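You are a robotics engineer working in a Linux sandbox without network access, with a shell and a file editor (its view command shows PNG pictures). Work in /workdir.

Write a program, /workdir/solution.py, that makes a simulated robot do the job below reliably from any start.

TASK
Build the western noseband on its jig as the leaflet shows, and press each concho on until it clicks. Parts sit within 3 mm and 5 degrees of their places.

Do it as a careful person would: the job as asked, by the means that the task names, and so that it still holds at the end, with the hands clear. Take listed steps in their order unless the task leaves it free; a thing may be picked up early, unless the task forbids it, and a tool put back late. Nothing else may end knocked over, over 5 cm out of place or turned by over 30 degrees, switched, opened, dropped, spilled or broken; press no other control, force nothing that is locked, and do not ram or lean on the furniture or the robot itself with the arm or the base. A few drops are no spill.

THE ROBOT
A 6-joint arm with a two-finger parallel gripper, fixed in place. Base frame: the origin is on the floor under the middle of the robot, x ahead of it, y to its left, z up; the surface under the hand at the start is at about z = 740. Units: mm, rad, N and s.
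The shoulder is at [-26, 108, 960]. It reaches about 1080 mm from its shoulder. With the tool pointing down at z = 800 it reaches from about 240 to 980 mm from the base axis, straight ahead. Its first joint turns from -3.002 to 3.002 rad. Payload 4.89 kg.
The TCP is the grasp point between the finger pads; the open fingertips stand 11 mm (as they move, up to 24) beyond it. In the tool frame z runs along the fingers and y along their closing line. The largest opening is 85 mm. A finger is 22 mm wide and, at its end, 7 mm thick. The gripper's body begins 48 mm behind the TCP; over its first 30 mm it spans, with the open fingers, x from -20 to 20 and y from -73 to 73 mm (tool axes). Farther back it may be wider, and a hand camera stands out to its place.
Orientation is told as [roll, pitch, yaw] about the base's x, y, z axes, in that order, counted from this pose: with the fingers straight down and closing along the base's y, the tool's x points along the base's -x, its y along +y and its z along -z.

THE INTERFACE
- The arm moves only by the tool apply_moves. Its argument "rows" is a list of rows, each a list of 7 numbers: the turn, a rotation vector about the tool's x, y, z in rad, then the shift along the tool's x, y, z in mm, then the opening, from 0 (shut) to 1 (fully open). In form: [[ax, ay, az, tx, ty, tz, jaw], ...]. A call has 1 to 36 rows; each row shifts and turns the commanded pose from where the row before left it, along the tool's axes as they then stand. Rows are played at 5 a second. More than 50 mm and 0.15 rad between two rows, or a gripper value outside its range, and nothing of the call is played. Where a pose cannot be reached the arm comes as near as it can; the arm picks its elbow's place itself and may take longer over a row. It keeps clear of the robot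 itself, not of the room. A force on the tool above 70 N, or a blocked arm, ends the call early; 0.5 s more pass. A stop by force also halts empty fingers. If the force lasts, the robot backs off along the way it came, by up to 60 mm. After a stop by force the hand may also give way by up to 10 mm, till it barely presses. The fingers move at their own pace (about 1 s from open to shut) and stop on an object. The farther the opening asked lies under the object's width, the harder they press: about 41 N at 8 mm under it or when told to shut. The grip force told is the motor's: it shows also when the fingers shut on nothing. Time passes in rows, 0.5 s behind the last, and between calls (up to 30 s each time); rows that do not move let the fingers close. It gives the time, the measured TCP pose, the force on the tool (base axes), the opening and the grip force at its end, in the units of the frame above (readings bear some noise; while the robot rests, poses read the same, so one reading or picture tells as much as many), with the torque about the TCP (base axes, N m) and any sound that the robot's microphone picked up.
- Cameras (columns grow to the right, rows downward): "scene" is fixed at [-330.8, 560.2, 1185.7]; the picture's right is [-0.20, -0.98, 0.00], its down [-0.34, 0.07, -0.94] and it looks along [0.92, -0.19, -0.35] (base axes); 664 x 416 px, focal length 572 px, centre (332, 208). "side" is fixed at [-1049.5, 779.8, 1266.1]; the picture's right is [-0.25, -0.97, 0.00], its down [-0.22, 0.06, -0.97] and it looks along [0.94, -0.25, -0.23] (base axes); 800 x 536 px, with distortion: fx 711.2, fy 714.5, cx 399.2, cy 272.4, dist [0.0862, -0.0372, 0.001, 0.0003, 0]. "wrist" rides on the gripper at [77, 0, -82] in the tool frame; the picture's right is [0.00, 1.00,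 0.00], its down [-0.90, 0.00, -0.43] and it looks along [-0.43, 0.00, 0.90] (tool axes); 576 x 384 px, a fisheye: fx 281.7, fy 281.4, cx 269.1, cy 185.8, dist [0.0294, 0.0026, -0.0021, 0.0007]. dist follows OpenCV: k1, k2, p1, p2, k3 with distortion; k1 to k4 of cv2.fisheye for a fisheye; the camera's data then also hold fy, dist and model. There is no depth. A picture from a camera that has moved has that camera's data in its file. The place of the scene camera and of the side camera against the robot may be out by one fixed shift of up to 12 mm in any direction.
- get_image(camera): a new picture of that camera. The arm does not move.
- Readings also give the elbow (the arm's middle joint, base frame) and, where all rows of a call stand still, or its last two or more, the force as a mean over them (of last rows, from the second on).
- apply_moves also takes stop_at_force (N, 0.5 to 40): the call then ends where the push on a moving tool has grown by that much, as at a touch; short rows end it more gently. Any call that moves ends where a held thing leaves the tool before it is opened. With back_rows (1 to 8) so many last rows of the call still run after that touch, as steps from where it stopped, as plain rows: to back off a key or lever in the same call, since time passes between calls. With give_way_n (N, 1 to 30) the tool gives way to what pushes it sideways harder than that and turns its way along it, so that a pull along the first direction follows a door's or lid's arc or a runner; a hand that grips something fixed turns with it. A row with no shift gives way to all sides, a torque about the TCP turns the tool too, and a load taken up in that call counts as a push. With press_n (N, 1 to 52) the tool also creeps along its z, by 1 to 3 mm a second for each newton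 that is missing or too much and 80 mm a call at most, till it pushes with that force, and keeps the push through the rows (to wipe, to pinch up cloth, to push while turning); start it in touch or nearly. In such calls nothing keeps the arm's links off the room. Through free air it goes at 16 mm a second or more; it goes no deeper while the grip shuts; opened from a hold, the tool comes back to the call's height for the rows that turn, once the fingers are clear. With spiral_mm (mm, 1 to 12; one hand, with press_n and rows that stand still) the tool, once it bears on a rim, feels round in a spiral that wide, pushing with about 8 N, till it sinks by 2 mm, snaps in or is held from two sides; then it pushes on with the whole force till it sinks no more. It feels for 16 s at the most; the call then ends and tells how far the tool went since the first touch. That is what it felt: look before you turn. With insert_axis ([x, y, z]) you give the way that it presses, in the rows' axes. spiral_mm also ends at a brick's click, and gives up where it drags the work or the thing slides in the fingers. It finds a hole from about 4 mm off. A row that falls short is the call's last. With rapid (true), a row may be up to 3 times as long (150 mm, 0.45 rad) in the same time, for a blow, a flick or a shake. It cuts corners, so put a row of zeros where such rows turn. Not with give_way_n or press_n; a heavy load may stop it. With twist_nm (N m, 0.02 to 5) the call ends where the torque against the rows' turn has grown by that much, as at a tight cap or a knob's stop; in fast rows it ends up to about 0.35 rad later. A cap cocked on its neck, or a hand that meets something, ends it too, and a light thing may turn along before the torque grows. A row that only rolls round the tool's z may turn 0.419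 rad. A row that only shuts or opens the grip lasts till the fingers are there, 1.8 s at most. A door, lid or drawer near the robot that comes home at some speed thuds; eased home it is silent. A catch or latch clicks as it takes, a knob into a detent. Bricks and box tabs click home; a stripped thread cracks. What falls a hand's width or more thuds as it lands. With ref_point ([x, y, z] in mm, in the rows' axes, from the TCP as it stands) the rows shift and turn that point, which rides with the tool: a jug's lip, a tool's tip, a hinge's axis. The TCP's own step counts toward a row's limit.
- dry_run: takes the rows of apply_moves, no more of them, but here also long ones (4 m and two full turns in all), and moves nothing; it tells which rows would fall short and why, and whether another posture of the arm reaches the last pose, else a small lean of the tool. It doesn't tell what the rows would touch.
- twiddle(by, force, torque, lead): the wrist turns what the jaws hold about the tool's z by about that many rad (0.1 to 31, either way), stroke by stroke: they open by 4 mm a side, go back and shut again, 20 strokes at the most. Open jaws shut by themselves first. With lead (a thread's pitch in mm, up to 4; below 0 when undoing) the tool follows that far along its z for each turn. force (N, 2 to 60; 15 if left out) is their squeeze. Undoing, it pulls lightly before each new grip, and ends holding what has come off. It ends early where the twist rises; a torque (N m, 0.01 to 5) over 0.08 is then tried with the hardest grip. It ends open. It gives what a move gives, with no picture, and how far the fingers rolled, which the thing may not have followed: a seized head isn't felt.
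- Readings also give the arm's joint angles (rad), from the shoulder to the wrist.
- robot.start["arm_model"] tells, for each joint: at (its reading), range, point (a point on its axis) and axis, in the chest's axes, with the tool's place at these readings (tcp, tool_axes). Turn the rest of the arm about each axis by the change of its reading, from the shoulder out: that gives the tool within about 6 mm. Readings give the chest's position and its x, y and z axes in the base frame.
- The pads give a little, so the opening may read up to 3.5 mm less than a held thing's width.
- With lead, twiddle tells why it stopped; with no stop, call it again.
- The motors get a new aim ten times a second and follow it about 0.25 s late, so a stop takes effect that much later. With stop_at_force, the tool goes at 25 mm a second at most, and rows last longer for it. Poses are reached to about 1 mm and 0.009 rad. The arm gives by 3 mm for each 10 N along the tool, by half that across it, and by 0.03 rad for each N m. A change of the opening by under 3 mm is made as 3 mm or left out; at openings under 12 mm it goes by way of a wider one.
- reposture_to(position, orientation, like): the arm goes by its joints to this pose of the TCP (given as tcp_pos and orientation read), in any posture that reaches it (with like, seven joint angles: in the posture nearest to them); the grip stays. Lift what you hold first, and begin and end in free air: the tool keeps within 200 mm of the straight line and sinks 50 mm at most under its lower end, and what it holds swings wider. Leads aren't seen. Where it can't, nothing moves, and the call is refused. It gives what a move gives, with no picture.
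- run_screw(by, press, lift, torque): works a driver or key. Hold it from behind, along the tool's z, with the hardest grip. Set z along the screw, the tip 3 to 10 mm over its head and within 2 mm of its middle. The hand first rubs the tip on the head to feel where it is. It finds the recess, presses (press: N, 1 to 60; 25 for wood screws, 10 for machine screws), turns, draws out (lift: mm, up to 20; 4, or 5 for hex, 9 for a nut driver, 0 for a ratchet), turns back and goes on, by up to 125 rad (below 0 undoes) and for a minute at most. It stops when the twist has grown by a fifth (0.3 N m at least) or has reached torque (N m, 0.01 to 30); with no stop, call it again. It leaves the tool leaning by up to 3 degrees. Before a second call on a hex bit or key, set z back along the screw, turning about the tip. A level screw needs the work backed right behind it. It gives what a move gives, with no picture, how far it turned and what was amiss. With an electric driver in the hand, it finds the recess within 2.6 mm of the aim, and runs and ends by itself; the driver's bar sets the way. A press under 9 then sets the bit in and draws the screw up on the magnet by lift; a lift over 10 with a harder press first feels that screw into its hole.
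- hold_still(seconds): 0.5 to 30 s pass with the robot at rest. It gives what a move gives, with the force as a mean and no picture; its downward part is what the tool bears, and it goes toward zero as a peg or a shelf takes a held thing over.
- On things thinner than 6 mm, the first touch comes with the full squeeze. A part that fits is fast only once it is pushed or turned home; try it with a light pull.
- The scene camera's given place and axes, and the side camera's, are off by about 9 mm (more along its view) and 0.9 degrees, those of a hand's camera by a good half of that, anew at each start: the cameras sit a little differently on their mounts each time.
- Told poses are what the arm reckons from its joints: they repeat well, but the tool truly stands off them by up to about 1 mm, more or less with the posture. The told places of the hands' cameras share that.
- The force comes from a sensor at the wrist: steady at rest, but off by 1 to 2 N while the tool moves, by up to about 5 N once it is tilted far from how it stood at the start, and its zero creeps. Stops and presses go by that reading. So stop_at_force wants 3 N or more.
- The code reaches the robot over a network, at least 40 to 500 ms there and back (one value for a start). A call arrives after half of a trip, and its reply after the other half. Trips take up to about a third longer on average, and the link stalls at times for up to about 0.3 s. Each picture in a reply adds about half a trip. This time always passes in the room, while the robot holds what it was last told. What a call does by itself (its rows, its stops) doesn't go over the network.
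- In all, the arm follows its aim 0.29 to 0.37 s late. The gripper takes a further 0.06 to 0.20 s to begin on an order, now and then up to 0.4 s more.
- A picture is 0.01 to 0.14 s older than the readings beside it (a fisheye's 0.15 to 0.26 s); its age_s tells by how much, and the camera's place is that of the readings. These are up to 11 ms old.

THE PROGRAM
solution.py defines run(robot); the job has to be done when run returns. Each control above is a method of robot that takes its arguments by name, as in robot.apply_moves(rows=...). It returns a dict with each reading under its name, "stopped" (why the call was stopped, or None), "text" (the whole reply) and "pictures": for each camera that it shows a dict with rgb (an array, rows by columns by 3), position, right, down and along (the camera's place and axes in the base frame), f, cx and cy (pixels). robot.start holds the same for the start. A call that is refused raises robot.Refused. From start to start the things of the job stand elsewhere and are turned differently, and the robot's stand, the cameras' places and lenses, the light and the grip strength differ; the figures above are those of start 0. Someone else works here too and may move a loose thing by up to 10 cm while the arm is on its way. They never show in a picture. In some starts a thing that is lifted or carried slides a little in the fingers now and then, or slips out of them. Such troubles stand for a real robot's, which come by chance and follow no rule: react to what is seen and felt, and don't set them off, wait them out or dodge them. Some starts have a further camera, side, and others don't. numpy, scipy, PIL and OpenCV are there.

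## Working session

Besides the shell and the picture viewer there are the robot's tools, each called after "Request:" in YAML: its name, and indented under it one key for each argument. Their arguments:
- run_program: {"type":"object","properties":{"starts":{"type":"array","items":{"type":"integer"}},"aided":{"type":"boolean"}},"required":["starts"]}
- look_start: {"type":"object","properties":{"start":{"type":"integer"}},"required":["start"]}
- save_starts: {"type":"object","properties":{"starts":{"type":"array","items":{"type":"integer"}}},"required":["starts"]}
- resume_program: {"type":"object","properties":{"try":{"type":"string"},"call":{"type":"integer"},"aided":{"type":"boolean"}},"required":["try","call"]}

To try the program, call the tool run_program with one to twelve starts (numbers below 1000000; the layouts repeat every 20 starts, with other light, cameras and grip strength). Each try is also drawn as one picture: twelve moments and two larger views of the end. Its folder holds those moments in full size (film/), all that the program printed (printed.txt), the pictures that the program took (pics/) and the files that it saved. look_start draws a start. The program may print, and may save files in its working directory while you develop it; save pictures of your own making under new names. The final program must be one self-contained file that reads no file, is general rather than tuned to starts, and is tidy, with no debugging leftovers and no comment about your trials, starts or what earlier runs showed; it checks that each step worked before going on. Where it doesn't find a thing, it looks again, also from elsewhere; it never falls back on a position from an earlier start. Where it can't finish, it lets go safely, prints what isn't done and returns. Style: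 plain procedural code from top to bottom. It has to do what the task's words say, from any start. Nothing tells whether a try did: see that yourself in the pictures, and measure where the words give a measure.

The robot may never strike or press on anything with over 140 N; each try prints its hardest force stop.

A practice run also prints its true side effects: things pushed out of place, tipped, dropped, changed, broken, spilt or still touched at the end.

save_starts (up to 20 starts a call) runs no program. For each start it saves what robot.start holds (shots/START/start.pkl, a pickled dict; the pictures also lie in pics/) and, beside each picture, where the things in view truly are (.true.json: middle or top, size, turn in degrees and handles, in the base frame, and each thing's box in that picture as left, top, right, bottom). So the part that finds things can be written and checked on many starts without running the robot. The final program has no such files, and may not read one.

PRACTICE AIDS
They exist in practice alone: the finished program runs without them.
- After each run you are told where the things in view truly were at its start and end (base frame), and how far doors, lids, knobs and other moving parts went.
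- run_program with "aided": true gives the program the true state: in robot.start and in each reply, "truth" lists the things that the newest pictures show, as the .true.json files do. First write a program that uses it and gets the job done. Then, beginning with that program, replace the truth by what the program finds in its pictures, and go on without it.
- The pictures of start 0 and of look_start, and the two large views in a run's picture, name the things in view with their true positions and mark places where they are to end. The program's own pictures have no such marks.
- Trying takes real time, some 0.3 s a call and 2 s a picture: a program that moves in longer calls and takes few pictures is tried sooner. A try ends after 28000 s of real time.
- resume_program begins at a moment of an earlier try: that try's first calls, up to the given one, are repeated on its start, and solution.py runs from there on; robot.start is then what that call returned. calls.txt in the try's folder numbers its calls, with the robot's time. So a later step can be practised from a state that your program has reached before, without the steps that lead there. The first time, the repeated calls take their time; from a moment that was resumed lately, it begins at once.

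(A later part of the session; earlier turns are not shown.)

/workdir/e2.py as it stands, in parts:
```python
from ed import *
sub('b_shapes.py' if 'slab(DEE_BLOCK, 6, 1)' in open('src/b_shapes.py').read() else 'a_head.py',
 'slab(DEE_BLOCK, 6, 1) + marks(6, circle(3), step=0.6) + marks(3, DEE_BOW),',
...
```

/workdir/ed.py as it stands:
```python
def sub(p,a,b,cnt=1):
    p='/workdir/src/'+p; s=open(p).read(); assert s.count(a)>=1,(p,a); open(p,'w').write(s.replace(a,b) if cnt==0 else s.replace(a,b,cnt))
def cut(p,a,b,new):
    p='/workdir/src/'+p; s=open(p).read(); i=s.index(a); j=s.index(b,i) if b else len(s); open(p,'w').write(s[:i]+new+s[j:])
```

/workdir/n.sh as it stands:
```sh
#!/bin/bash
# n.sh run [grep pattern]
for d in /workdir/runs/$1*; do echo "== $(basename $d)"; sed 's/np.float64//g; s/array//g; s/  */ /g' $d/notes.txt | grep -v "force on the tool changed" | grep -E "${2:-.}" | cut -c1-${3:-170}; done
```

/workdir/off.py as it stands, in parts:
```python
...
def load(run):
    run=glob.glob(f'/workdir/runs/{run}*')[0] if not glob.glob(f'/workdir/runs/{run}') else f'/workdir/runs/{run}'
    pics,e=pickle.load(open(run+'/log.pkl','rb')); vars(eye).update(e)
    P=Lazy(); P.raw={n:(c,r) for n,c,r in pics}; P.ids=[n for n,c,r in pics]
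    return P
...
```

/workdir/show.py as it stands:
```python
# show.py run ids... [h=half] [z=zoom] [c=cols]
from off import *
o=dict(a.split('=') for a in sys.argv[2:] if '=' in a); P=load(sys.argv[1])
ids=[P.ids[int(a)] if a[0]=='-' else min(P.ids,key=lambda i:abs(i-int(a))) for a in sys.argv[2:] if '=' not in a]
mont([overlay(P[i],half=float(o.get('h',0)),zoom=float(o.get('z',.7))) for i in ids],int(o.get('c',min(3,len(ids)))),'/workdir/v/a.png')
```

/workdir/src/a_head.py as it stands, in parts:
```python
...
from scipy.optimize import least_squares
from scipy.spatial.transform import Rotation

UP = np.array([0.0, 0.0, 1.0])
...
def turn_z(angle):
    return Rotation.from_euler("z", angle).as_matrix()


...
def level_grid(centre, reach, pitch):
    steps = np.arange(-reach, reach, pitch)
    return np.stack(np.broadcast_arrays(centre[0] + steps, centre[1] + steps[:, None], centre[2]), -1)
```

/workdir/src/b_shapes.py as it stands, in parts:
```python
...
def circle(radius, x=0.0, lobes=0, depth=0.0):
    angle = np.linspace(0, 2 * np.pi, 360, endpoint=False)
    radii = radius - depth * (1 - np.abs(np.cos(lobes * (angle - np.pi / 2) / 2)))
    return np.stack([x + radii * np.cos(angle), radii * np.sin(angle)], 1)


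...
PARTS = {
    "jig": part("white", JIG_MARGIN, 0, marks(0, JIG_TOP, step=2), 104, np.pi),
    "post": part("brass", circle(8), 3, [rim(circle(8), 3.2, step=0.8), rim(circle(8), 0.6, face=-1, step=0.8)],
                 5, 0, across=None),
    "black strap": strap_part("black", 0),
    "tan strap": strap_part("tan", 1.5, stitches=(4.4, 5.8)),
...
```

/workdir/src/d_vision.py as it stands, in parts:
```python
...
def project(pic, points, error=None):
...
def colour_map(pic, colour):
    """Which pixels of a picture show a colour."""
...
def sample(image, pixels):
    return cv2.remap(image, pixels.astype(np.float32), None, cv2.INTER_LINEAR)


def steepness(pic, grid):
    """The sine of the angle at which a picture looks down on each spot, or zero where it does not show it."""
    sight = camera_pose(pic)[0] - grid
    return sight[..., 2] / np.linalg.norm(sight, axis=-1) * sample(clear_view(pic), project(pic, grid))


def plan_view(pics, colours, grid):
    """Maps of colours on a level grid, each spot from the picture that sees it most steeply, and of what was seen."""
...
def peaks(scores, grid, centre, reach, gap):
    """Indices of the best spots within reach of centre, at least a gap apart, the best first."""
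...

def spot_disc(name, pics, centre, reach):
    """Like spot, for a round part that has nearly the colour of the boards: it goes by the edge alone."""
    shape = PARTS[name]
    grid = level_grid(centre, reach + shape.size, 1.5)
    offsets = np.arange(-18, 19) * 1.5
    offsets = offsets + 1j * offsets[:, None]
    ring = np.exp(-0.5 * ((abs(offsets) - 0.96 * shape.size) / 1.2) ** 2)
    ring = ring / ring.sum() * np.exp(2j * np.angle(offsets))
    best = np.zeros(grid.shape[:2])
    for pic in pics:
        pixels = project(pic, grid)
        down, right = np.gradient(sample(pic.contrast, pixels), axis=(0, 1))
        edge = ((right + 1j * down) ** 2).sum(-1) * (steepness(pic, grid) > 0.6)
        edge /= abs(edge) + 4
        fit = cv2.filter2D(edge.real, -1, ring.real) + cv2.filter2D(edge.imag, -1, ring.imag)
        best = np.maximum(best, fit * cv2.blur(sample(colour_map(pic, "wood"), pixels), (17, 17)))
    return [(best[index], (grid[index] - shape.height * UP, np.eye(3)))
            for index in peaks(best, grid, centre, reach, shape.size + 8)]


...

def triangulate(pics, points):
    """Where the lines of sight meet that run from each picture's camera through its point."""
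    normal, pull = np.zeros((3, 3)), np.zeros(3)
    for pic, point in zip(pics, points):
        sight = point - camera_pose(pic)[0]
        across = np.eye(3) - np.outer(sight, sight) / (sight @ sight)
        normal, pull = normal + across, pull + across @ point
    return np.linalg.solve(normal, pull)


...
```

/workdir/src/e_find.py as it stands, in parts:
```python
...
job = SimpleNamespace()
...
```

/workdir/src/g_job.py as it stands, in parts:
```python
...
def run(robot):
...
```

Request:
run_program:
  starts: [84,87,88,90]

```text
start 84: the program ran to its end; ended at 2193 s after 1047 calls; force stops 0; side effects: none; picture: runs/029_start84/film.png
truly, at the start (base frame, mm): noseband jig middle [596.0, 383.0, 750.0], turned 51.0 degrees; rivet post middle [154.0, 589.0, 745.0], turned 78.0 degrees; rivet post middle [361.0, 515.0, 759.0], turned 33.0 degrees; rivet post middle [248.0, 498.0, 745.0], turned 77.0 degrees; rivet post middle [211.0, 672.0, 759.0], turned -140.0 degrees; rivet post middle [279.0, 593.0, 759.0], turned -164.0 degrees; black backing strap middle [412.0, 730.0, 760.0], turned -45.0 degrees; tan stitched strap middle [840.0, 274.0, 760.0], turned -45.0 degrees; turquoise diamond middle [779.0, 214.0, 759.0], turned -45.0 degrees; black rosette middle [286.0, 735.0, 759.0], turned -45.0 degrees; black rosette middle [710.0, 283.0, 759.0], turned -45.0 degrees; red rosette middle [351.0, 670.0, 759.0], turned -45.0 degrees; red rosette middle [849.0, 144.0, 759.0], turned -45.0 degrees; natural rosette middle [416.0, 605.0, 759.0], turned -45.0 degrees; dee clip middle [260.0, 651.0, 761.0], turned -45.0 degrees; dee clip middle [337.0, 573.0, 761.0], turned -45.0 degrees
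truly, at the end (base frame, mm): noseband jig middle [596.0, 383.0, 750.0], turned 51.0 degrees; rivet post middle [527.0, 295.0, 767.0], turned 106.0 degrees; rivet post middle [597.0, 383.0, 767.0], turned -7.0 degrees; rivet post middle [667.0, 470.0, 767.0], turned 40.0 degrees; rivet post middle [559.0, 336.0, 767.0], turned 176.0 degrees; rivet post middle [634.0, 430.0, 767.0], turned 174.0 degrees; black backing strap middle [597.0, 384.0, 762.0], turned -129.0 degrees; tan stitched strap middle [597.0, 383.0, 765.0], turned -129.0 degrees; turquoise diamond middle [597.0, 384.0, 768.0], turned -129.0 degrees; black rosette middle [634.0, 429.0, 768.0], turned 31.0 degrees; black rosette middle [559.0, 336.0, 768.0], turned -30.0 degrees; red rosette middle [634.0, 430.0, 771.0], turned -47.0 degrees; red rosette middle [559.0, 336.0, 771.0], turned 11.0 degrees; natural rosette middle [597.0, 383.0, 771.0], turned 131.0 degrees; dee clip middle [516.0, 284.0, 770.0], turned -130.0 degrees; dee clip middle [677.0, 482.0, 770.0], turned 50.0 degrees
post: the part slipped out of the fingers
dee clip: the part slipped out of the fingers
natural rosette: the part slipped out of the fingers
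The noseband is complete.

start 87: the program ran to its end; ended at 4518 s after 2470 calls; force stops 1, the hardest at 79 N; side effects: none; picture: runs/029_start87/film.png
truly, at the start (base frame, mm): noseband jig middle [675.0, 421.0, 750.0], turned -45.0 degrees; rivet post middle [376.0, 433.0, 745.0], turned -46.0 degrees; rivet post middle [288.0, 535.0, 750.0], turned 57.0 degrees; rivet post middle [451.0, 458.0, 759.0], turned 45.0 degrees; rivet post middle [236.0, 578.0, 745.0], turned 78.0 degrees; rivet post middle [320.0, 561.0, 759.0], turned -176.0 degrees; black backing strap middle [518.0, 695.0, 760.0], turned -45.0 degrees; tan stitched strap middle [950.0, 264.0, 760.0], turned -45.0 degrees; turquoise diamond middle [889.0, 203.0, 759.0], turned -45.0 degrees; black rosette middle [392.0, 699.0, 759.0], turned -45.0 degrees; black rosette middle [820.0, 272.0, 759.0], turned -45.0 degrees; red rosette middle [458.0, 634.0, 759.0], turned -45.0 degrees; red rosette middle [958.0, 134.0, 759.0], turned -45.0 degrees; natural rosette middle [523.0, 569.0, 759.0], turned -45.0 degrees; dee clip middle [366.0, 616.0, 761.0], turned -45.0 degrees; dee clip middle [443.0, 538.0, 761.0], turned -45.0 degrees
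truly, at the end (base frame, mm): noseband jig middle [673.0, 461.0, 750.0], turned -35.0 degrees; rivet post middle [723.0, 427.0, 767.0], turned -158.0 degrees; rivet post middle [624.0, 496.0, 767.0], turned 43.0 degrees; rivet post middle [765.0, 397.0, 767.0], turned 21.0 degrees; rivet post middle [581.0, 526.0, 767.0], turned 111.0 degrees; rivet post middle [673.0, 461.0, 767.0], turned 178.0 degrees; black backing strap middle [673.0, 461.0, 762.0], turned -35.0 degrees; tan stitched strap middle [674.0, 461.0, 765.0], turned -35.0 degrees; turquoise diamond middle [674.0, 461.0, 768.0], turned -35.0 degrees; black rosette middle [624.0, 496.0, 768.0], turned -135.0 degrees; black rosette middle [723.0, 428.0, 768.0], turned -100.0 degrees; red rosette middle [624.0, 496.0, 771.0], turned -134.0 degrees; red rosette middle [810.0, 318.0, 751.0], turned -60.0 degrees; natural rosette middle [673.0, 461.0, 771.0], turned -115.0 degrees; dee clip middle [726.0, 406.0, 773.0], turned -41.0 degrees; dee clip middle [779.0, 388.0, 770.0], turned -36.0 degrees
dee clip: the arm was stopped: stopped in row 13: the force on the tool passed its limit at 79 N (the readings are from after the stop); the commanded pose is now the measured one
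dee clip: the jig was moved
red rosette: the part does not go onto its seat
red rosette: the part does not go onto its seat
red rosette: the part does not go onto its seat
red rosette: the part does not go onto its seat
red rosette: the part does not go onto its seat
red rosette: the part does not go onto its seat
red rosette: the part does not go onto its seat
red rosette: the part does not go onto its seat
red rosette: the part does not go onto its seat
red rosette: the part does not go onto its seat
red rosette: the part does not go onto its seat
red rosette: the part does not go onto its seat
red rosette: the part does not go onto its seat
red rosette: the part does not go onto its seat
red rosette: the part does not go onto its seat
red rosette: the part does not go onto its seat
red rosette: the part does not go onto its seat
red rosette: the part does not go onto its seat
red rosette: the part does not go onto its seat
Stopped: the red rosette could not be fitted. Not done: red rosette, star concho, silver concho, silver concho, brass concho, brass concho

start 88: the program ran to its end; ended at 906 s after 534 calls; force stops 0; side effects: none; picture: runs/029_start88/film.png
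truly, at the start (base frame, mm): noseband jig middle [661.0, 483.0, 750.0], turned 46.0 degrees; rivet post middle [260.0, 624.0, 745.0], turned -47.0 degrees; rivet post middle [201.0, 691.0, 750.0], turned 57.0 degrees; rivet post middle [285.0, 708.0, 759.0], turned -153.0 degrees; rivet post middle [288.0, 605.0, 750.0], turned 52.0 degrees; rivet post middle [394.0, 541.0, 759.0], turned 23.0 degrees; black backing strap middle [483.0, 801.0, 760.0], turned -45.0 degrees; tan stitched strap middle [917.0, 335.0, 760.0], turned -43.0 degrees; turquoise diamond middle [858.0, 273.0, 759.0], turned -43.0 degrees; black rosette middle [357.0, 805.0, 759.0], turned -45.0 degrees; black rosette middle [787.0, 340.0, 759.0], turned -43.0 degrees; red rosette middle [422.0, 740.0, 759.0], turned -45.0 degrees; red rosette middle [929.0, 205.0, 759.0], turned -43.0 degrees; natural rosette middle [487.0, 675.0, 759.0], turned -45.0 degrees; dee clip middle [330.0, 722.0, 761.0], turned -45.0 degrees; dee clip middle [408.0, 644.0, 761.0], turned -45.0 degrees
truly, at the end (base frame, mm): noseband jig middle [661.0, 483.0, 750.0], turned 46.0 degrees; rivet post middle [661.0, 482.0, 767.0], turned -31.0 degrees; rivet post middle [699.0, 533.0, 765.0], turned -35.0 degrees; rivet post middle [619.0, 440.0, 767.0], turned 169.0 degrees; rivet post middle [703.0, 526.0, 767.0], turned 30.0 degrees; rivet post middle [582.0, 403.0, 767.0], turned 3.0 degrees; black backing strap middle [483.0, 801.0, 760.0], turned -45.0 degrees; tan stitched strap middle [917.0, 335.0, 760.0], turned -43.0 degrees; turquoise diamond middle [858.0, 273.0, 759.0], turned -43.0 degrees; black rosette middle [357.0, 805.0, 759.0], turned -45.0 degrees; black rosette middle [787.0, 340.0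, 759.0], turned -43.0 degrees; red rosette middle [422.0, 740.0, 759.0], turned -45.0 degrees; red rosette middle [929.0, 205.0, 759.0], turned -43.0 degrees; natural rosette middle [487.0, 675.0, 759.0], turned -45.0 degrees; dee clip middle [330.0, 722.0, 761.0], turned -45.0 degrees; dee clip middle [408.0, 644.0, 761.0], turned -45.0 degrees
post: the part does not go onto its seat
Stopped: no post was found. Not done: post, black strap, tan strap, diamond, black rosette, black rosette, dee clip, dee clip, natural rosette, red rosette, red rosette, star concho, silver concho, silver concho, brass concho, brass concho

start 90: the program ran to its end; ended at 2030 s after 1171 calls; force stops 0; side effects: none; picture: runs/029_start90/film.png
truly, at the start (base frame, mm): noseband jig middle [607.0, 366.0, 750.0], turned -132.0 degrees; rivet post middle [270.0, 569.0, 759.0], turned -167.0 degrees; rivet post middle [348.0, 406.0, 752.0], turned 164.0 degrees; rivet post middle [361.0, 530.0, 759.0], turned 13.0 degrees; rivet post middle [411.0, 446.0, 759.0], turned 61.0 degrees; rivet post middle [316.0, 438.0, 750.0], turned 85.0 degrees; black backing strap middle [483.0, 660.0, 760.0], turned -45.0 degrees; tan stitched strap middle [883.0, 239.0, 760.0], turned -43.0 degrees; turquoise diamond middle [824.0, 176.0, 759.0], turned -43.0 degrees; black rosette middle [357.0, 664.0, 759.0], turned -45.0 degrees; black rosette middle [753.0, 243.0, 759.0], turned -43.0 degrees; red rosette middle [422.0, 599.0, 759.0], turned -45.0 degrees; red rosette middle [896.0, 109.0, 759.0], turned -43.0 degrees; natural rosette middle [487.0, 534.0, 759.0], turned -45.0 degrees; dee clip middle [330.0, 580.0, 761.0], turned -45.0 degrees; dee clip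 middle [408.0, 503.0, 761.0], turned -45.0 degrees
truly, at the end (base frame, mm): noseband jig middle [607.0, 366.0, 750.0], turned -132.0 degrees; rivet post middle [532.0, 283.0, 767.0], turned 151.0 degrees; rivet post middle [608.0, 366.0, 767.0], turned 67.0 degrees; rivet post middle [684.0, 449.0, 767.0], turned -9.0 degrees; rivet post middle [568.0, 322.0, 767.0], turned 36.0 degrees; rivet post middle [649.0, 410.0, 767.0], turned 78.0 degrees; black backing strap middle [608.0, 366.0, 762.0], turned -132.0 degrees; tan stitched strap middle [608.0, 366.0, 765.0], turned -132.0 degrees; turquoise diamond middle [608.0, 365.0, 768.0], turned -136.0 degrees; black rosette middle [567.0, 322.0, 768.0], turned -93.0 degrees; black rosette middle [648.0, 410.0, 768.0], turned 66.0 degrees; red rosette middle [649.0, 410.0, 771.0], turned 28.0 degrees; red rosette middle [567.0, 322.0, 771.0], turned 70.0 degrees; natural rosette middle [608.0, 366.0, 771.0], turned -32.0 degrees; dee clip middle [521.0, 272.0, 770.0], turned -134.0 degrees; dee clip middle [694.0, 459.0, 770.0], turned 47.0 degrees
brass concho: the part slipped out of the fingers
The noseband is complete.
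```

```bash
cd /workdir; python3 steps.py 029 | awk '$1=="==" || NF>12'
```

```text
== 029_start84
32 post 63 : z9L110 g UP z9 g DROP@-108,-1 z20 g z17
229 post 135 : z17L75 x z17L73 z17L80 x z17L76 z9L111 g UP z10 g DROP@118,-1 z19L13 g z18
472 black rosette 52 : z18 g DROP@67,168 z9 !in z9 g z27
598 natural rosette 85 : z18 g DROP@-1,1 z13L40 g !missed z11L32 g !slipped z9 g z31
774 silver concho 70 : z17 g DROP@-72,-80 z19L50 g UP z9 g z35 z34
905 brass concho 141 : z17 g DROP@113,0 z25L30 !in z25L32 !in z25L32 g UP z9 g z35 z34
== 029_start87
402 dee clip 587 : z19 g DROP@115,-1 x x x x x x x x x x x x x x !one x x x x x x x !in x x x x x x x x x x x x x x x x x x x
1035 red rosette 1435 : z17 g DROP@141,-22 z9 g !seat J z10 g !seat J z10 g !seat J z9 g !seat J z10 g !seat J z10 g !seat J z9 g !seat J z9 g !seat J z9 g !seat J z9 g !seat J z9 g
== 029_start88
74 post 63 : z7 g DROP@-54,-1 z9L109 g UP z8 g z17
137 post 80 : z8L110 g UP z8 g DROP@-4,19 z8L111 g UP z8 g z17
217 post 134 : z-1 g DROP@67,0 z19 g !seat J z19 g z16
351 post 182 : z15L77 z14L38 x z14L38 z14L48 z16L78 z18 g DROP@118,0 x z14L37 z16L78 z14L36 x x z23L109 z15L75 z15L77 x z16L24 x
== 029_start90
112 post 65 : z3L35 g UP z9 g DROP@27,-99 z9 g z17
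217 post 89 : z23L114 x z22L114 x x x z9 g z17
415 black rosette 54 : z17 g DROP@-43,64 z7L17 g !missed z6L17 g z27
469 black rosette 113 : z17 g DROP@60,0 z27 g !missed z26 g !missed z27 g !missed z27 g !missed z27 g z27
707 red rosette 98 : z18 g DROP@7,300 z9 !in z9 !in z9 g !missed z10 g z30
805 star concho 65 : z17 g DROP@91,167 z8 !in z9 g z34 z33
949 brass concho 175 : z16 g DROP@-66,51 z-0 !in z-1 !in z-1 g UP z9 g !slipped z-1 !in z-1 !in z-1 g UP z9 g z34 z33
```

```bash
cd /workdir; ./n.sh 029_start87 . 220 | awk -F'[][]' '$2>=402 && $2<=1035' | grep -v "felt\|candid" | awk '!/examine/ || $(NF-1)>0.3' | head -60
```

```text
[402] examine dee clip (([597.44, 499.6 , 766.85]), (135.8), (0.0)) 0.71 0.98
[402] seated? [-0.37 -0.22 1.03] 1.11 0.00
[402] ---- Step(name='dee clip', along=112, height=6)
[406] examine dee clip (([355.15, 625.95, 759.07]), (-45.6), (0.0)) 0.74 0.68
[411] gripped dee clip [356.31 624.38 780.57] o[0.002, 0.007, -0.8] F[-0.5, -0.6, 0.8] w22.0/24.3 [356.55 624.52 780.5 ] None
[414] DROP dee clip [755.51 337.78 807.27] [114.59 -1.13 47.46]
[414] PRINT dee clip: dropped on purpose
[414] MISHAP dropped on purpose
[423] examine dee clip (([743.02, 300.27, 753.07]), (44.9), (0.0)) 0.32 0.83
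[427] examine dee clip (([795.5 , 352.95, 753.7 ]), (-135.3), (0.0)) 0.32 0.78
[443] examine dee clip (([565.47, 656.48, 752.48]), (-134.9), (0.0)) 0.31 0.60
[451] examine dee clip (([559.9 , 650.58, 751.16]), (44.5), (0.0)) 0.32 0.29
[463] examine dee clip (([474.84, 735.39, 750.9 ]), (44.9), (0.0)) 0.32 0.28
[482] ! [307.36 876.41 815.98] o[0.033, -0.078, 0.27] F[0.2, -2.1, 0.1] w50.8/0.9 ['stops so far: 1, the hardest at 79 N', 'stopped in row 13: the force on the tool passed its limit at 79 N (the readings are from after t
[482] PRINT dee clip: the arm was stopped: stopped in row 13: the force on the tool passed its limit at 79 N (the readings are from after the stop); the commanded pose is now the measured one
[482] MISHAP the arm was stopped: stopped in row 13: the force on the tool passed its limit at 79 N (the readings are from after the stop); the commanded pose is now the measured one
[483] ! [731.36 325.01 934.88] o[-0.01, 0.024, 0.44] F[-0.2, 0.2, 0.1] w85.2/0.0 ['stops so far: 1, the hardest at 79 N']
[484] resync [-5.98 -3.97 5.36] 31.35
[485] ! [809.22 364.43 929.67] o[0.002, -0.002, 0.456] F[-0.4, -0.5, 0.0] w85.2/0.0 ['stops so far: 1, the hardest at 79 N']
[487] ! [741.34 300.44 811.85] o[0.005, 0.0, -0.478] F[0.0, 0.3, 0.0] w53.2/0.0 ['stops so far: 1, the hardest at 79 N']
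[489] ! [741.32 300.53 812.06] o[0.002, -0.007, 0.826] F[-0.3, -0.2, 0.2] w53.2/0.2 ['stops so far: 1, the hardest at 79 N']
[490] examine dee clip (([743.07, 300.26, 753.3 ]), (45.1), (0.0)) 0.34 0.83
[491] ! [793.22 353.08 812.56] o[0.004, 0.002, -0.477] F[-0.5, -0.4, 0.0] w53.2/0.0 ['stops so far: 1, the hardest at 79 N']
[493] ! [793. 353.05 812.22] o[0.002, -0.005, 0.831] F[-0.3, -0.3, 0.4] w53.2/0.0 ['stops so far: 1, the hardest at 79 N']
[494] examine dee clip (([795.46, 352.91, 753.68]), (-135.1), (0.0)) 0.33 0.78
[495] ! [749.83 400.05 811.94] o[0.001, -0.005, 0.491] F[0.6, -0.4, 0.3] w53.2/0.1 ['stops so far: 1, the hardest at 79 N']
[497] ! [749.86 399.75 812.13] o[0.009, 0.0, -0.82] F[-0.1, -0.7, 0.4] w53.2/0.1 ['stops so far: 1, the hardest at 79 N']
[499] ! [664.25 367.24 812.52] o[0.0, -0.005, 1.171] F[0.1, -0.3, 0.6] w53.2/0.0 ['stops so far: 1, the hardest at 79 N']
[501] ! [664.02 367.15 812.26] o[-0.003, -0.004, 2.486] F[0.3, -0.1, -0.3] w53.2/0.0 ['stops so far: 1, the hardest at 79 N']
[503] ! [721. 357.79 812.39] o[0.007, -0.004, 0.176] F[-0.7, -0.2, 0.5] w53.2/0.0 ['stops so far: 1, the hardest at 79 N']
[505] ! [720.97 357.78 812.49] o[0.002, -0.002, 1.487] F[-0.5, -0.5, 0.5] w53.2/0.3 ['stops so far: 1, the hardest at 79 N']
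[507] ! [721.02 357.82 812.59] o[0.002, -0.002, 1.487] F[-0.4, -0.1, 0.4] w85.2/0.1 ['stops so far: 1, the hardest at 79 N']
[508] ! [232.72 531.52 939.49] o[0.001, -0.002, 1.263] F[0.3, -0.6, -0.1] w85.2/0.0 ['stops so far: 1, the hardest at 79 N']
[510] ! [420.1 428.06 939.63] o[0.002, 0.0, 0.876] F[-0.9, -0.2, 0.7] w85.2/0.0 ['stops so far: 1, the hardest at 79 N']
[512] ! [553.98 262.3 939.28] o[0.003, -0.002, 0.49] F[0.0, -0.5, -0.2] w85.2/0.0 ['stops so far: 1, the hardest at 79 N']
[514] ! [616.94 58.27 938.61] o[0.001, 0.002, 0.105] F[0.0, 0.0, 0.3] w85.2/0.0 ['stops so far: 1, the hardest at 79 N']
[516] ! [832.25 108.78 939.12] o[0.0, -0.001, 0.134] F[-0.2, -0.4, -0.3] w85.2/0.1 ['stops so far: 1, the hardest at 79 N']
[518] ! [760.64 341.94 939.74] o[0.002, -0.005, 0.452] F[-0.4, -0.3, 0.0] w85.2/0.1 ['stops so far: 1, the hardest at 79 N']
[520] ! [620.52 541.33 940.24] o[0.003, -0.005, 0.765] F[0.2, -0.5, 0.7] w85.2/0.1 ['stops so far: 1, the hardest at 79 N']
[522] ! [425.34 687.89 940.09] o[0.0, 0.002, 1.08] F[0.6, -0.5, -0.2] w85.2/0.1 ['stops so far: 1, the hardest at 79 N']
[524] ! [577.39 466.02 811.56] o[0.0, -0.002, 1.007] F[-0.5, -0.1, 0.3] w53.2/0.1 ['stops so far: 1, the hardest at 79 N']
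[526] ! [577.32 466.22 811.63] o[0.0, -0.001, 2.318] F[-0.2, -0.1, 0.6] w53.2/0.1 ['stops so far: 1, the hardest at 79 N']
[528] ! [744.11 304.97 811.33] o[0.002, -0.003, 1.178] F[-0.2, -0.2, 0.1] w53.2/0.1 ['stops so far: 1, the hardest at 79 N']
[530] ! [744.21 305.15 811.67] o[0.003, -0.003, 2.485] F[-0.3, -0.1, 0.4] w53.2/0.0 ['stops so far: 1, the hardest at 79 N']
[531] examine dee clip (([742.66, 300.3 , 753.16]), (45.1), (0.0)) 0.41 0.84
[532] ! [739.41 297.23 809.66] o[0.002, -0.003, 0.785] F[0.0, -0.2, 0.3] w37.2/0.0 ['stops so far: 1, the hardest at 79 N']
[533] ! [739.11 297.13 796.46] o[0.004, -0.003, 0.787] F[0.0, -0.4, 0.6] w37.2/0.0 ['stops so far: 1, the hardest at 79 N']
[535] PRINT dee clip: something is in the way of the fingers
[535] MISHAP something is in the way of the fingers
[536] ! [739.31 297.13 809.66] o[0.002, -0.005, 0.787] F[-0.3, -0.5, 0.2] w37.2/0.1 ['stops so far: 1, the hardest at 79 N']
[537] ! [724.61 291.73 929.86] o[0.005, -0.007, 0.412] F[-0.1, -0.1, -0.3] w85.2/0.0 ['stops so far: 1, the hardest at 79 N']
[539] ! [797.96 324.18 929.81] o[0.005, -0.005, 0.412] F[-0.4, -0.5, 0.7] w85.2/0.0 ['stops so far: 1, the hardest at 79 N']
[541] ! [742.23 301.12 811.97] o[0.005, -0.002, -0.476] F[0.6, -0.2, 0.8] w53.2/0.0 ['stops so far: 1, the hardest at 79 N']
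[543] ! [742.33 301.2 811.84] o[0.005, -0.003, 0.824] F[0.0, -0.4, 0.6] w53.2/0.0 ['stops so far: 1, the hardest at 79 N']
[544] examine dee clip (([743.12, 300.16, 752.96]), (45.6), (0.0)) 0.33 0.83
[545] ! [794.24 352.79 811.38] o[0.0, 0.003, -0.478] F[-0.3, -0.6, 0.7] w53.2/0.1 ['stops so far: 1, the hardest at 79 N']
[547] ! [794.16 352.74 811.48] o[0.002, 0.002, 0.833] F[-0.3, -0.9, 0.4] w53.2/0.1 ['stops so far: 1, the hardest at 79 N']
[548] examine dee clip (([795.3 , 352.94, 753.86]), (-135.0), (0.0)) 0.32 0.78
[549] ! [754.16 398.83 812. ] o[0.0, 0.002, 0.325] F[0.1, -0.7, 0.4] w53.2/0.0 ['stops so far: 1, the hardest at 79 N']
[551] ! [754.23 398.97 812.15] o[-0.002, 0.001, -0.986] F[0.5, -0.3, 0.3] w53.2/0.1 ['stops so far: 1, the hardest at 79 N']
```

```bash
cd /workdir; ./n.sh 029_start87 "candid" 220 | awk -F'[][]' '$2>=402 && $2<=560' | head -4; python3 show.py 029_start87 418 420 z=1.0 c=2
```

```text
[419] candidates dee clip [(0.63, 610, 427), (0.63, 749, 399), (0.63, 651, 500), (0.62, 742, 300), (0.61, 793, 352), (0.61, 900, 304), (0.58, 665, 365), (0.47, 691, 468), (0.43, 720, 356)]
[447] candidates dee clip [(0.62, 657, 494), (0.6, 473, 730), (0.58, 555, 646), (0.57, 586, 455), (0.51, 715, 597), (0.51, 615, 535), (0.5, 697, 463), (0.48, 565, 503), (0.42, 406, 691)]
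[486] candidates dee clip [(0.63, 610, 427), (0.63, 656, 496), (0.63, 749, 399), (0.62, 741, 300), (0.62, 793, 352), (0.61, 899, 303), (0.58, 664, 367), (0.47, 696, 463), (0.44, 720, 357)]
[523] candidates dee clip [(0.67, 577, 466), (0.65, 743, 304), (0.64, 775, 375), (0.6, 759, 133), (0.6, 629, 520), (0.59, 281, 848), (0.56, 988, 216), (0.55, 985, 330), (0.55, 564, 650)]
```

View /workdir/v/a.png

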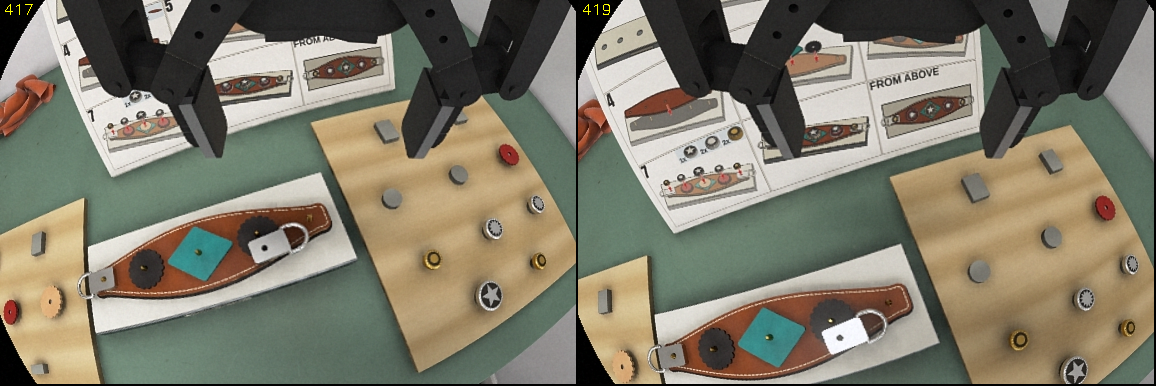

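```bash
cd /workdir; ls runs/029_start87 runs/029_start87/film | head -30; sed -n '476,484p' runs/029_start87/calls.txt | cut -c1-200; ./n.sh 029_start87 "examine|candid" 220 | awk -F'[][]' '$2>=440 && $2<=483'; python3 show.py 029_start87 444 446 479 481 z=1.0 c=2
```

```text
runs/029_start87:
calls.txt
film
film.png
log.pkl
notes.txt
pics
printed.txt
solution.py
states.pkl

runs/029_start87/film:
00_0s.png
01_91s.png
02_190s.png
03_471s.png
04_814s.png
05_1127s.png
06_1554s.png
07_2123s.png
08_2755s.png
09_3388s.png
10_3954s.png
11_4518s.png
476 985.4 s apply_moves
477 985.8 s get_image
478 989.5 s apply_moves
479 989.9 s get_image
480 995.6 s apply_moves
481 995.9 s get_image
482 999.5 s apply_moves
483 1004.5 s apply_moves
484 1004.9 s get_image
[443] examine dee clip (([565.47, 656.48, 752.48]), (-134.9), (0.0)) 0.31 0.60
[447] candidates dee clip [(0.62, 657, 494), (0.6, 473, 730), (0.58, 555, 646), (0.57, 586, 455), (0.51, 715, 597), (0.51, 615, 535), (0.5, 697, 463), (0.48, 565, 503), (0.42, 406, 691)]
[451] examine dee clip (([559.9 , 650.58, 751.16]), (44.5), (0.0)) 0.32 0.29
[455] examine dee clip (([617.8 , 533.46, 753.63]), (134.7), (0.0)) 0.28 0.62
[459] examine dee clip (([654.63, 495.94, 759.23]), (148.1), (0.0)) 0.25 0.99
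[463] examine dee clip (([474.84, 735.39, 750.9 ]), (44.9), (0.0)) 0.32 0.28
[467] examine dee clip (([568.38, 499.99, 753.67]), (-132.1), (0.0)) 0.21 0.97
[471] examine dee clip (([477.33, 737.62, 751.94]), (-135.3), (0.0)) 0.30 0.53
[475] examine dee clip (([761.99, 134.77, 742.11]), (-107.0), (0.0)) 0.20 0.54
[479] examine dee clip (([277.93, 884.63, 712.38]), (-135.5), (0.0)) 0.29 0.68
```

View /workdir/v/a.png

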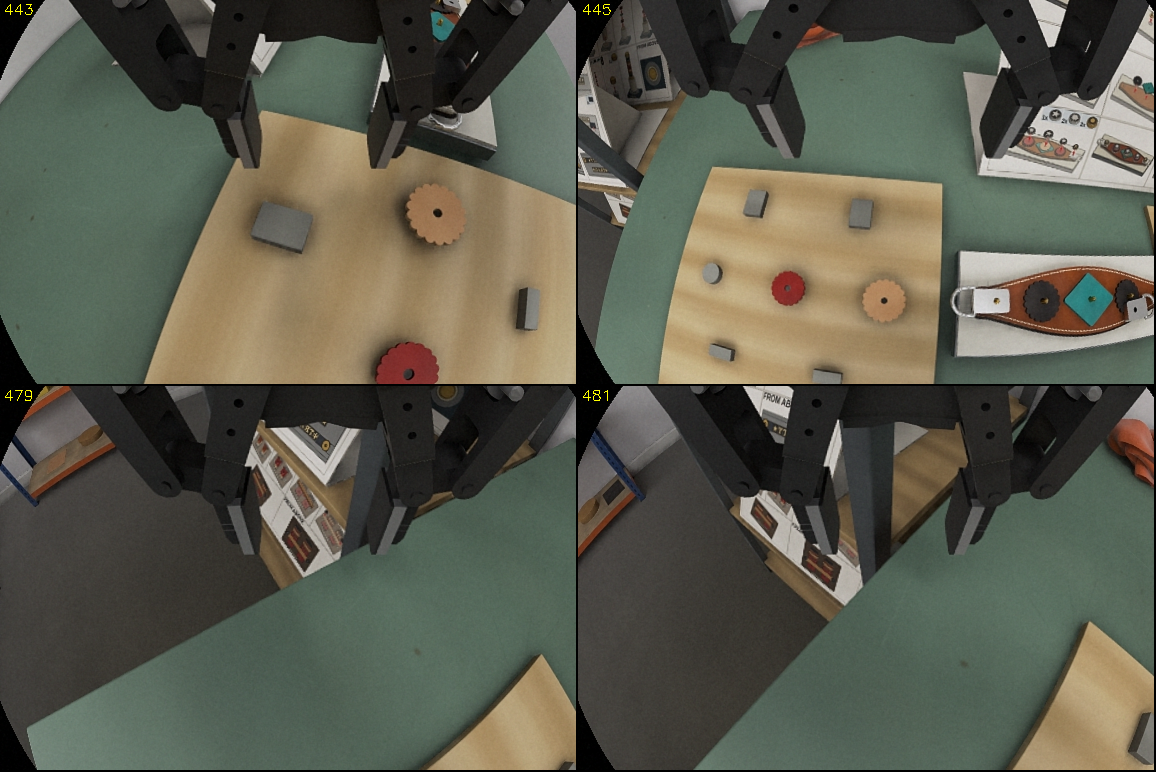

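```bash
cd /workdir; ls shots | head -30; python3 - <<'E'
import cv2,glob,numpy as np
ims=[]
for s in (7,0,2,8):
    f=glob.glob(f'shots/{s}/pics/*scene.png')
    im=cv2.imread(f[0]); ims.append(cv2.resize(im,(600,376)))
cv2.imwrite('v/a.png',np.vstack([np.hstack(ims[:2]),np.hstack(ims[2:])]))
E
```

```text
0
1
10
11
12
13
14
15
16
17
18
19
2
3
4
5
6
7
8
9
```

View /workdir/v/a.png

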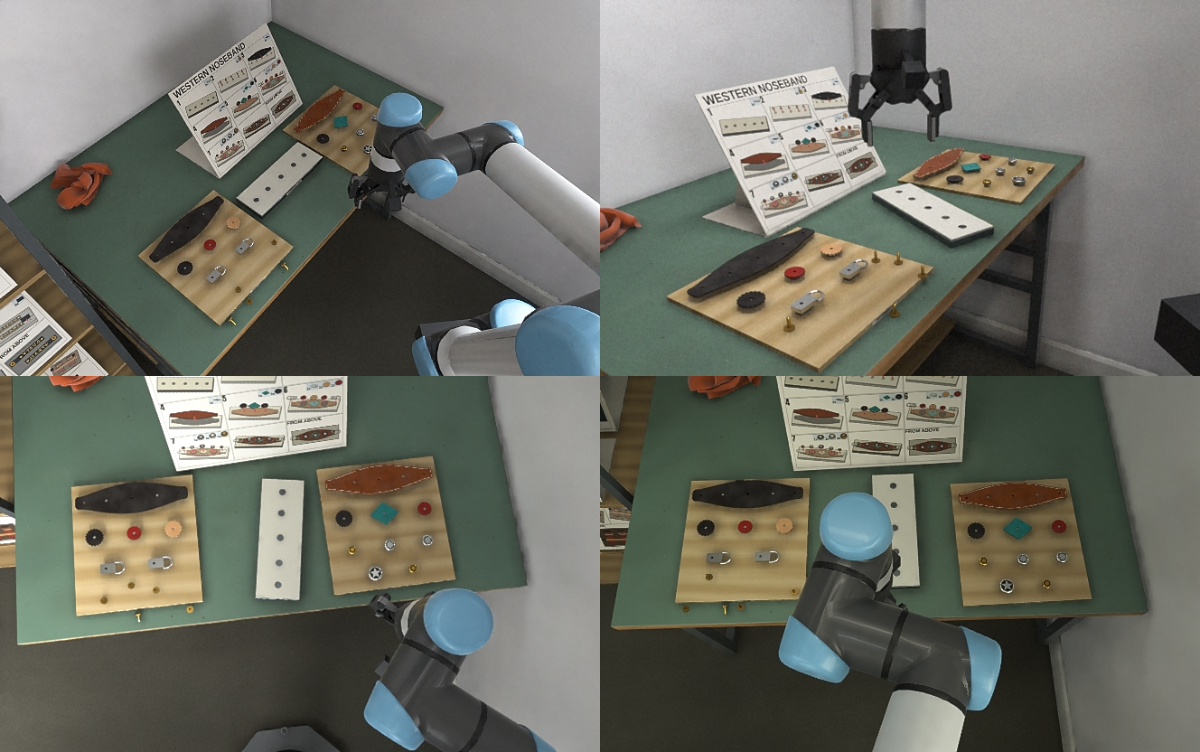

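```bash
cd /workdir; ./n.sh 029_start90 "examine|gripped|felt|seated" 150 | awk -F'[][]' '$2>=480 && $2<=582'; ./n.sh 029_start88 "examine|gripped|down|hand|MISH" 150 | awk -F'[][]' '$2>=232 && $2<=351'
```

```text
[489] examine black rosette (([555.1 , 340.77, 766.61]), (12.5), (0.0)) 0.75 1.00
[492] felt 2.35 [-0.7, 0.4, -0.3]
[493] gripped black rosette [556.38 340.87 792.76] o[0.002, 0.0, -1.002] F[0.2, 0.2, 8.5] w0.0/29.9 [555.1 340.77 786.31] 2.35
[503] examine black rosette (([558.42, 342.52, 766.44]), (11.2), (0.0)) 0.72 1.00
[506] felt 2.59 [-0.3, 0.6, -0.1]
[507] gripped black rosette [558.73 342.23 792.83] o[-0.003, 0.002, -1.026] F[-2.2, -0.1, 8.8] w0.0/29.7 [558.42 342.52 786.14] 2.59
[517] examine black rosette (([562.07, 343.64, 766.51]), (9.9), (0.0)) 0.72 1.00
[536] felt 3.81 [-0.6, 0.9, 0.5]
[537] felt 3.91 [-0.7, 1.2, 1.2]
[538] gripped black rosette [563.33 343.67 793.05] o[-0.002, -0.002, 1.471] F[-1.6, 0.5, 8.8] w0.0/29.9 [562.08 343.64 786.24] 3.91
[548] examine black rosette (([565.34, 343.25, 766.71]), (9.1), (0.0)) 0.70 1.00
[552] felt 2.40 [0.1, 0.3, -0.1]
[553] gripped black rosette [565.94 343.38 792.9 ] o[0.0, 0.0, 1.031] F[-2.2, 0.4, 10.4] w0.0/29.9 [565.34 343.25 786.4 ] 2.40
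[563] examine black rosette (([566.15, 343.17, 766.65]), (8.6), (0.0)) 0.71 1.00
[567] gripped black rosette [565.1 341.82 788.26] o[0.002, 0.001, 1.016] F[-5.4, -4.3, 5.4] w40.8/39.8 [566.15 343.17 786.34] None
[576] felt 5.54 [-0.7, 1.1, 0.0]
[582] examine black rosette (([566.76, 321.05, 766.68]), (-113.6), (0.0)) 0.79 1.00
[582] seated? [ 0.13 -0.19 0.61] -0.75 0.00
[237] examine post (([683.95, 526.18, 759.28]), (0.0), (0.0)) 0.45 0.97
[243] gripped post [688.63 529.13 791.67] o[-0.005, -0.004, 0.7] F[-0.6, 0.3, -0.4] w4.8/25.4 [687.77 529.4 791.17] None
[247] in hand 0 [-0.12 0.03 -0.02] [ 0. -0. 0.] [0.63 0.63 0.63]
[253] down [ 0.16 0.65 -8.46]
[256] in hand 0 [-0.15 0.06 -0.02] [ 0. -0.01 0. ] [0.69 0.69 0.73]
[262] down [-0.51 0.14 -8.63]
[268] down [ 2.99 0.29 -8.44]
[274] down [-2.26 -0.25 -8.62]
[277] in hand 0 [-0.12 0.06 -0.02] [ 0. 0. -0.] [0.65 0.66 0.69]
[283] down [ 0.09 1.53 -8.78]
[289] down [ 0.18 -1.89 -8.86]
[295] down [ 1.66 -0.55 -8.98]
[301] down [-5.32 -0.69 -8.35]
[301] MISHAP the part does not go onto its seat
[322] examine post (([685. , 527.45, 759.26]), (0.0), (0.0)) 0.59 0.97
[328] gripped post [688.81 531.27 791.27] o[0.004, -0.002, 0.698] F[-0.5, -0.1, -0.2] w4.8/24.9 [688.83 530.68 791.15] None
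[332] in hand 0 [-0.18 0.04 -0.03] [ 0. 0.01 -0. ] [0.64 0.64 0.67]
[338] down [ 0.04 -0.07 -8.83]
[341] in hand 0 [-0.19 0.05 -0.04] [0. 0.02 0. ] [0.66 0.66 0.68]
[345] down [-0.33 0.32 0.34]
[351] examine post (([702.74, 525.73, 756.41]), (45.8), (0.0)) 0.58 0.97
```

```bash
cd /workdir; cp -r src src_v2; cat > e4.py <<'E'
from ed import *
# ---- edge-based rough search
cut('d_vision.py','def spot_disc','def triangulate','''def stencil(outline, yaw, pitch, half):
    """The corners of a turned outline in a small picture of it, in sixteenths of a cell."""
    return (16 * (half + outline @ turn_z(yaw)[:2, :2].T / pitch)).astype(np.int32)


def share_under(image, kernel):
    return cv2.filter2D(image, -1, (kernel / abs(kernel).sum()).astype(np.float32), borderType=cv2.BORDER_CONSTANT)


def colour_fit(shape, pics, grid, bodies, surround):
    """How well each turn of a part's body shows in its own colour, with something else all round it."""
    own, ground, seen = plan_view(pics, (shape.colour, "ground"), grid)
    outer, scores = ground if surround == "ground" else seen - own, []
    for body in bodies:
        hull = cv2.fillConvexPoly(0 * body, cv2.convexHull(cv2.findNonZero(body)), 255)
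        gap = cv2.distanceTransform(255 - hull, cv2.DIST_L2, 5)
        inside, around = (share_under(image, kernel) / np.maximum(share_under(seen, kernel), 0.8)
                          for image, kernel in ((own, body), (outer, (gap > 1.5) & (gap < 4.5))))
        scores.append(inside * around)
    return scores


def edge_fit(shape, pics, grid, bodies):
    """How well each turn of a part's body shows by the run of its edges, whatever it lies on."""
    def grain(image):
        down, right = np.gradient(image, axis=(0, 1))
        return ((right + 1j * down) ** 2).sum(-1)

    rims = [grain(cv2.GaussianBlur(body / 255, (0, 0), 0.7)[..., None]) for body in bodies]
    scores = np.zeros((len(bodies), *grid.shape[:2]))
    for pic in pics:
        pixels = project(pic, grid)
        edge = grain(sample(pic.contrast, pixels)) * (steepness(pic, grid) > 0.6)
        edge, own = edge / (abs(edge) + 4), sample(colour_map(pic, shape.colour), pixels)
        for score, body, rim in zip(scores, bodies, rims):
            fit = fftconvolve(edge, rim[::-1, ::-1].conj() / abs(rim).sum(), "same").real
            np.maximum(score, fit * share_under(own, body), out=score)
    return scores


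def spot(name, pics, centre, reach, surround="ground"):
    """Rough poses of a kind of part with its top at the height of centre, as (score, pose), the best first.

    surround tells what it lies on: "ground" (the bench or a board), any "other" colour, or "anything" at all.
    """
    shape = PARTS[name]
    by_edge = surround == "anything" or shape.colour == "wood"
    pitch = max(1.5, shape.size / 35) if by_edge else max(1.0, shape.size / 35, min(reach / 200, shape.size / 6))
    grid, half = level_grid(centre, reach + shape.size, pitch), int(shape.size / pitch) + 7
    yaws = [0.0] if shape.across is None else np.arange(0, shape.period, max(7 / shape.size, 0.06))
    outline = circle(0.96 * shape.size) if by_edge and "rosette" in name else shape.outline
    bodies = [cv2.fillPoly(np.zeros((2 * half + 1,) * 2, np.uint8), [stencil(outline, yaw, pitch, half)], 255, shift=4)
              for yaw in yaws]
    scores = edge_fit(shape, pics, grid, bodies) if by_edge else colour_fit(shape, pics, grid, bodies, surround)
    best, which = np.max(scores, 0), np.argmax(scores, 0)
    return [(best[index], (grid[index] - shape.height * UP, turn_z(yaws[which[index]])))
            for index in peaks(best, grid, centre, reach, shape.size + 8)]


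''')
sub('a_head.py','from scipy.spatial','from scipy.signal import fftconvolve\nfrom scipy.spatial')
E
python3 e4.py; cat > t31.py <<'E'
from off import *
import time
job.bench=740; job.done=[]
def T(run,ids,name,c,z,truth):
    P=load(run); pics=[P[i] for i in ids]
    for s in ('other','anything'):
        t=time.time(); f=spot(name,pics,np.r_[c,z],170,s)
        print(run[4:],name,s,f'{time.time()-t:.1f}s',[(round(float(a),2),*p[0][:2].astype(int).tolist()) for a,p in f[:5]],'true',truth)
T('029_start87',(417,419),'dee clip',(755,338),763.5,(714,361))
T('029_start87',(417,419),'dee clip',(755,338),773,(714,361))
T('028_start83',(820,822),'star concho',(668,349),765.5,(685,316))
T('028_start83',(820,822),'star concho',(668,349),773,(685,316))
P=load('028_start84'); pics=[P[i] for i in P.ids[:8]]
t=time.time(); print([(round(float(a),2),*p[0][:2].astype(int).tolist()) for a,p in spot('natural rosette',pics,np.r_[560,420,760.5],520)[:5]],time.time()-t)
E
python3 t31.py; ./n.sh 028_start86 "DROP|candid|examine" 200 | awk -F'[][]' '$2>=649 && $2<=770'| head -20
```

```text
start87 dee clip other 2.6s [(0.64, 651, 500), (0.63, 604, 432), (0.63, 752, 400), (0.62, 742, 300), (0.62, 794, 354)] true (714, 361)
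start87 dee clip anything 1.9s [(0.81, 707, 364), (0.58, 592, 505), (0.42, 769, 374), (0.38, 818, 502), (0.37, 913, 404)] true (714, 361)
start87 dee clip other 2.6s [(0.64, 605, 429), (0.64, 790, 352), (0.64, 651, 496), (0.63, 754, 395), (0.61, 740, 302)] true (714, 361)
start87 dee clip anything 1.9s [(0.8, 707, 362), (0.53, 598, 497), (0.43, 764, 373), (0.41, 817, 494), (0.38, 595, 446)] true (714, 361)
start83 star concho other 0.8s [(0.53, 683, 317), (0.49, 609, 324), (0.49, 674, 271), (0.48, 734, 400), (0.48, 664, 432)] true (685, 316)
start83 star concho anything 0.3s [(0.74, 684, 316), (0.53, 621, 247), (0.5, 720, 461), (0.42, 639, 223), (0.42, 747, 443)] true (685, 316)
start83 star concho other 0.7s [(0.55, 686, 315), (0.5, 609, 324), (0.5, 691, 476), (0.49, 731, 397), (0.48, 671, 269)] true (685, 316)
start83 star concho anything 0.2s [(0.68, 684, 316), (0.52, 620, 248), (0.51, 716, 457), (0.42, 744, 440), (0.42, 638, 226)] true (685, 316)
[(0.64, 414, 604), (0.4, 300, 784), (0.36, 896, 171), (0.34, 756, 19), (0.33, 246, 735)] 4.5984296798706055
[649] examine star concho (([604.9 , 491.42, 773.36]), (25.4), (0.0)) 0.68 0.98
[649] candidates silver concho [(0.95, 818, 123), (0.95, 753, 188), (0.89, 676, 174), (0.78, 318, 762), (0.75, 363, 617), (0.73, 286, 695), (0.71, 233, 924), (0.65, 367, 841), (0.65, 733, 304)]
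[653] examine silver concho (([823.24, 116.85, 757.18]), (15.0), (0.0)) 0.70 1.00
[662] DROP silver concho [561.48 533.27 812.99] [-60.25 -0.7 52.51]
[667] candidates silver concho [(0.75, 454, 632), (0.62, 595, 476), (0.54, 485, 703), (0.53, 392, 694), (0.5, 613, 495), (0.5, 673, 479), (0.5, 596, 555), (0.49, 586, 444), (0.49, 552, 483)]
[671] examine silver concho (([612.31, 551.62, 764.4 ]), (82.0), (126.1)) 0.32 1.00
[675] examine silver concho (([554.94, 482.83, 759. ]), (8.5), (0.0)) 0.29 0.76
[679] examine silver concho (([615.05, 491.99, 771.68]), (160.0), (180.0)) 0.38 0.99
[683] examine silver concho (([591.19, 476.04, 773.31]), (-1.5), (11.5)) 0.51 1.00
[702] examine silver concho (([558.1 , 535.14, 776.81]), (-38.4), (13.0)) 0.62 0.98
[719] examine silver concho (([561.63, 533.79, 774.26]), (-46.4), (0.0)) 0.63 1.00
[727] examine silver concho (([561.9 , 533.78, 773.53]), (-46.3), (0.0)) 0.69 1.00
[731] examine silver concho (([759.31, 180.09, 757.55]), (15.2), (0.0)) 0.72 1.00
[739] DROP silver concho [654.16 429.75 812.42] [78.5 -7.95 51.94]
[744] candidates silver concho [(0.92, 560, 543), (0.8, 739, 309), (0.72, 816, 335), (0.63, 668, 361), (0.49, 679, 469), (0.49, 667, 487), (0.49, 595, 556), (0.49, 563, 470), (0.48, 593, 441)]
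[748] examine silver concho (([672.07, 486.68, 769.35]), (93.3), (122.8)) 0.18 1.00
[752] examine silver concho (([669.04, 496.07, 762.24]), (117.0), (123.2)) 0.32 1.00
[756] examine silver concho (([594.14, 443.83, 758.91]), (21.6), (0.0)) 0.26 0.81
[760] examine silver concho (([669.31, 361.64, 760.13]), (31.5), (0.0)) 0.70 1.00
```

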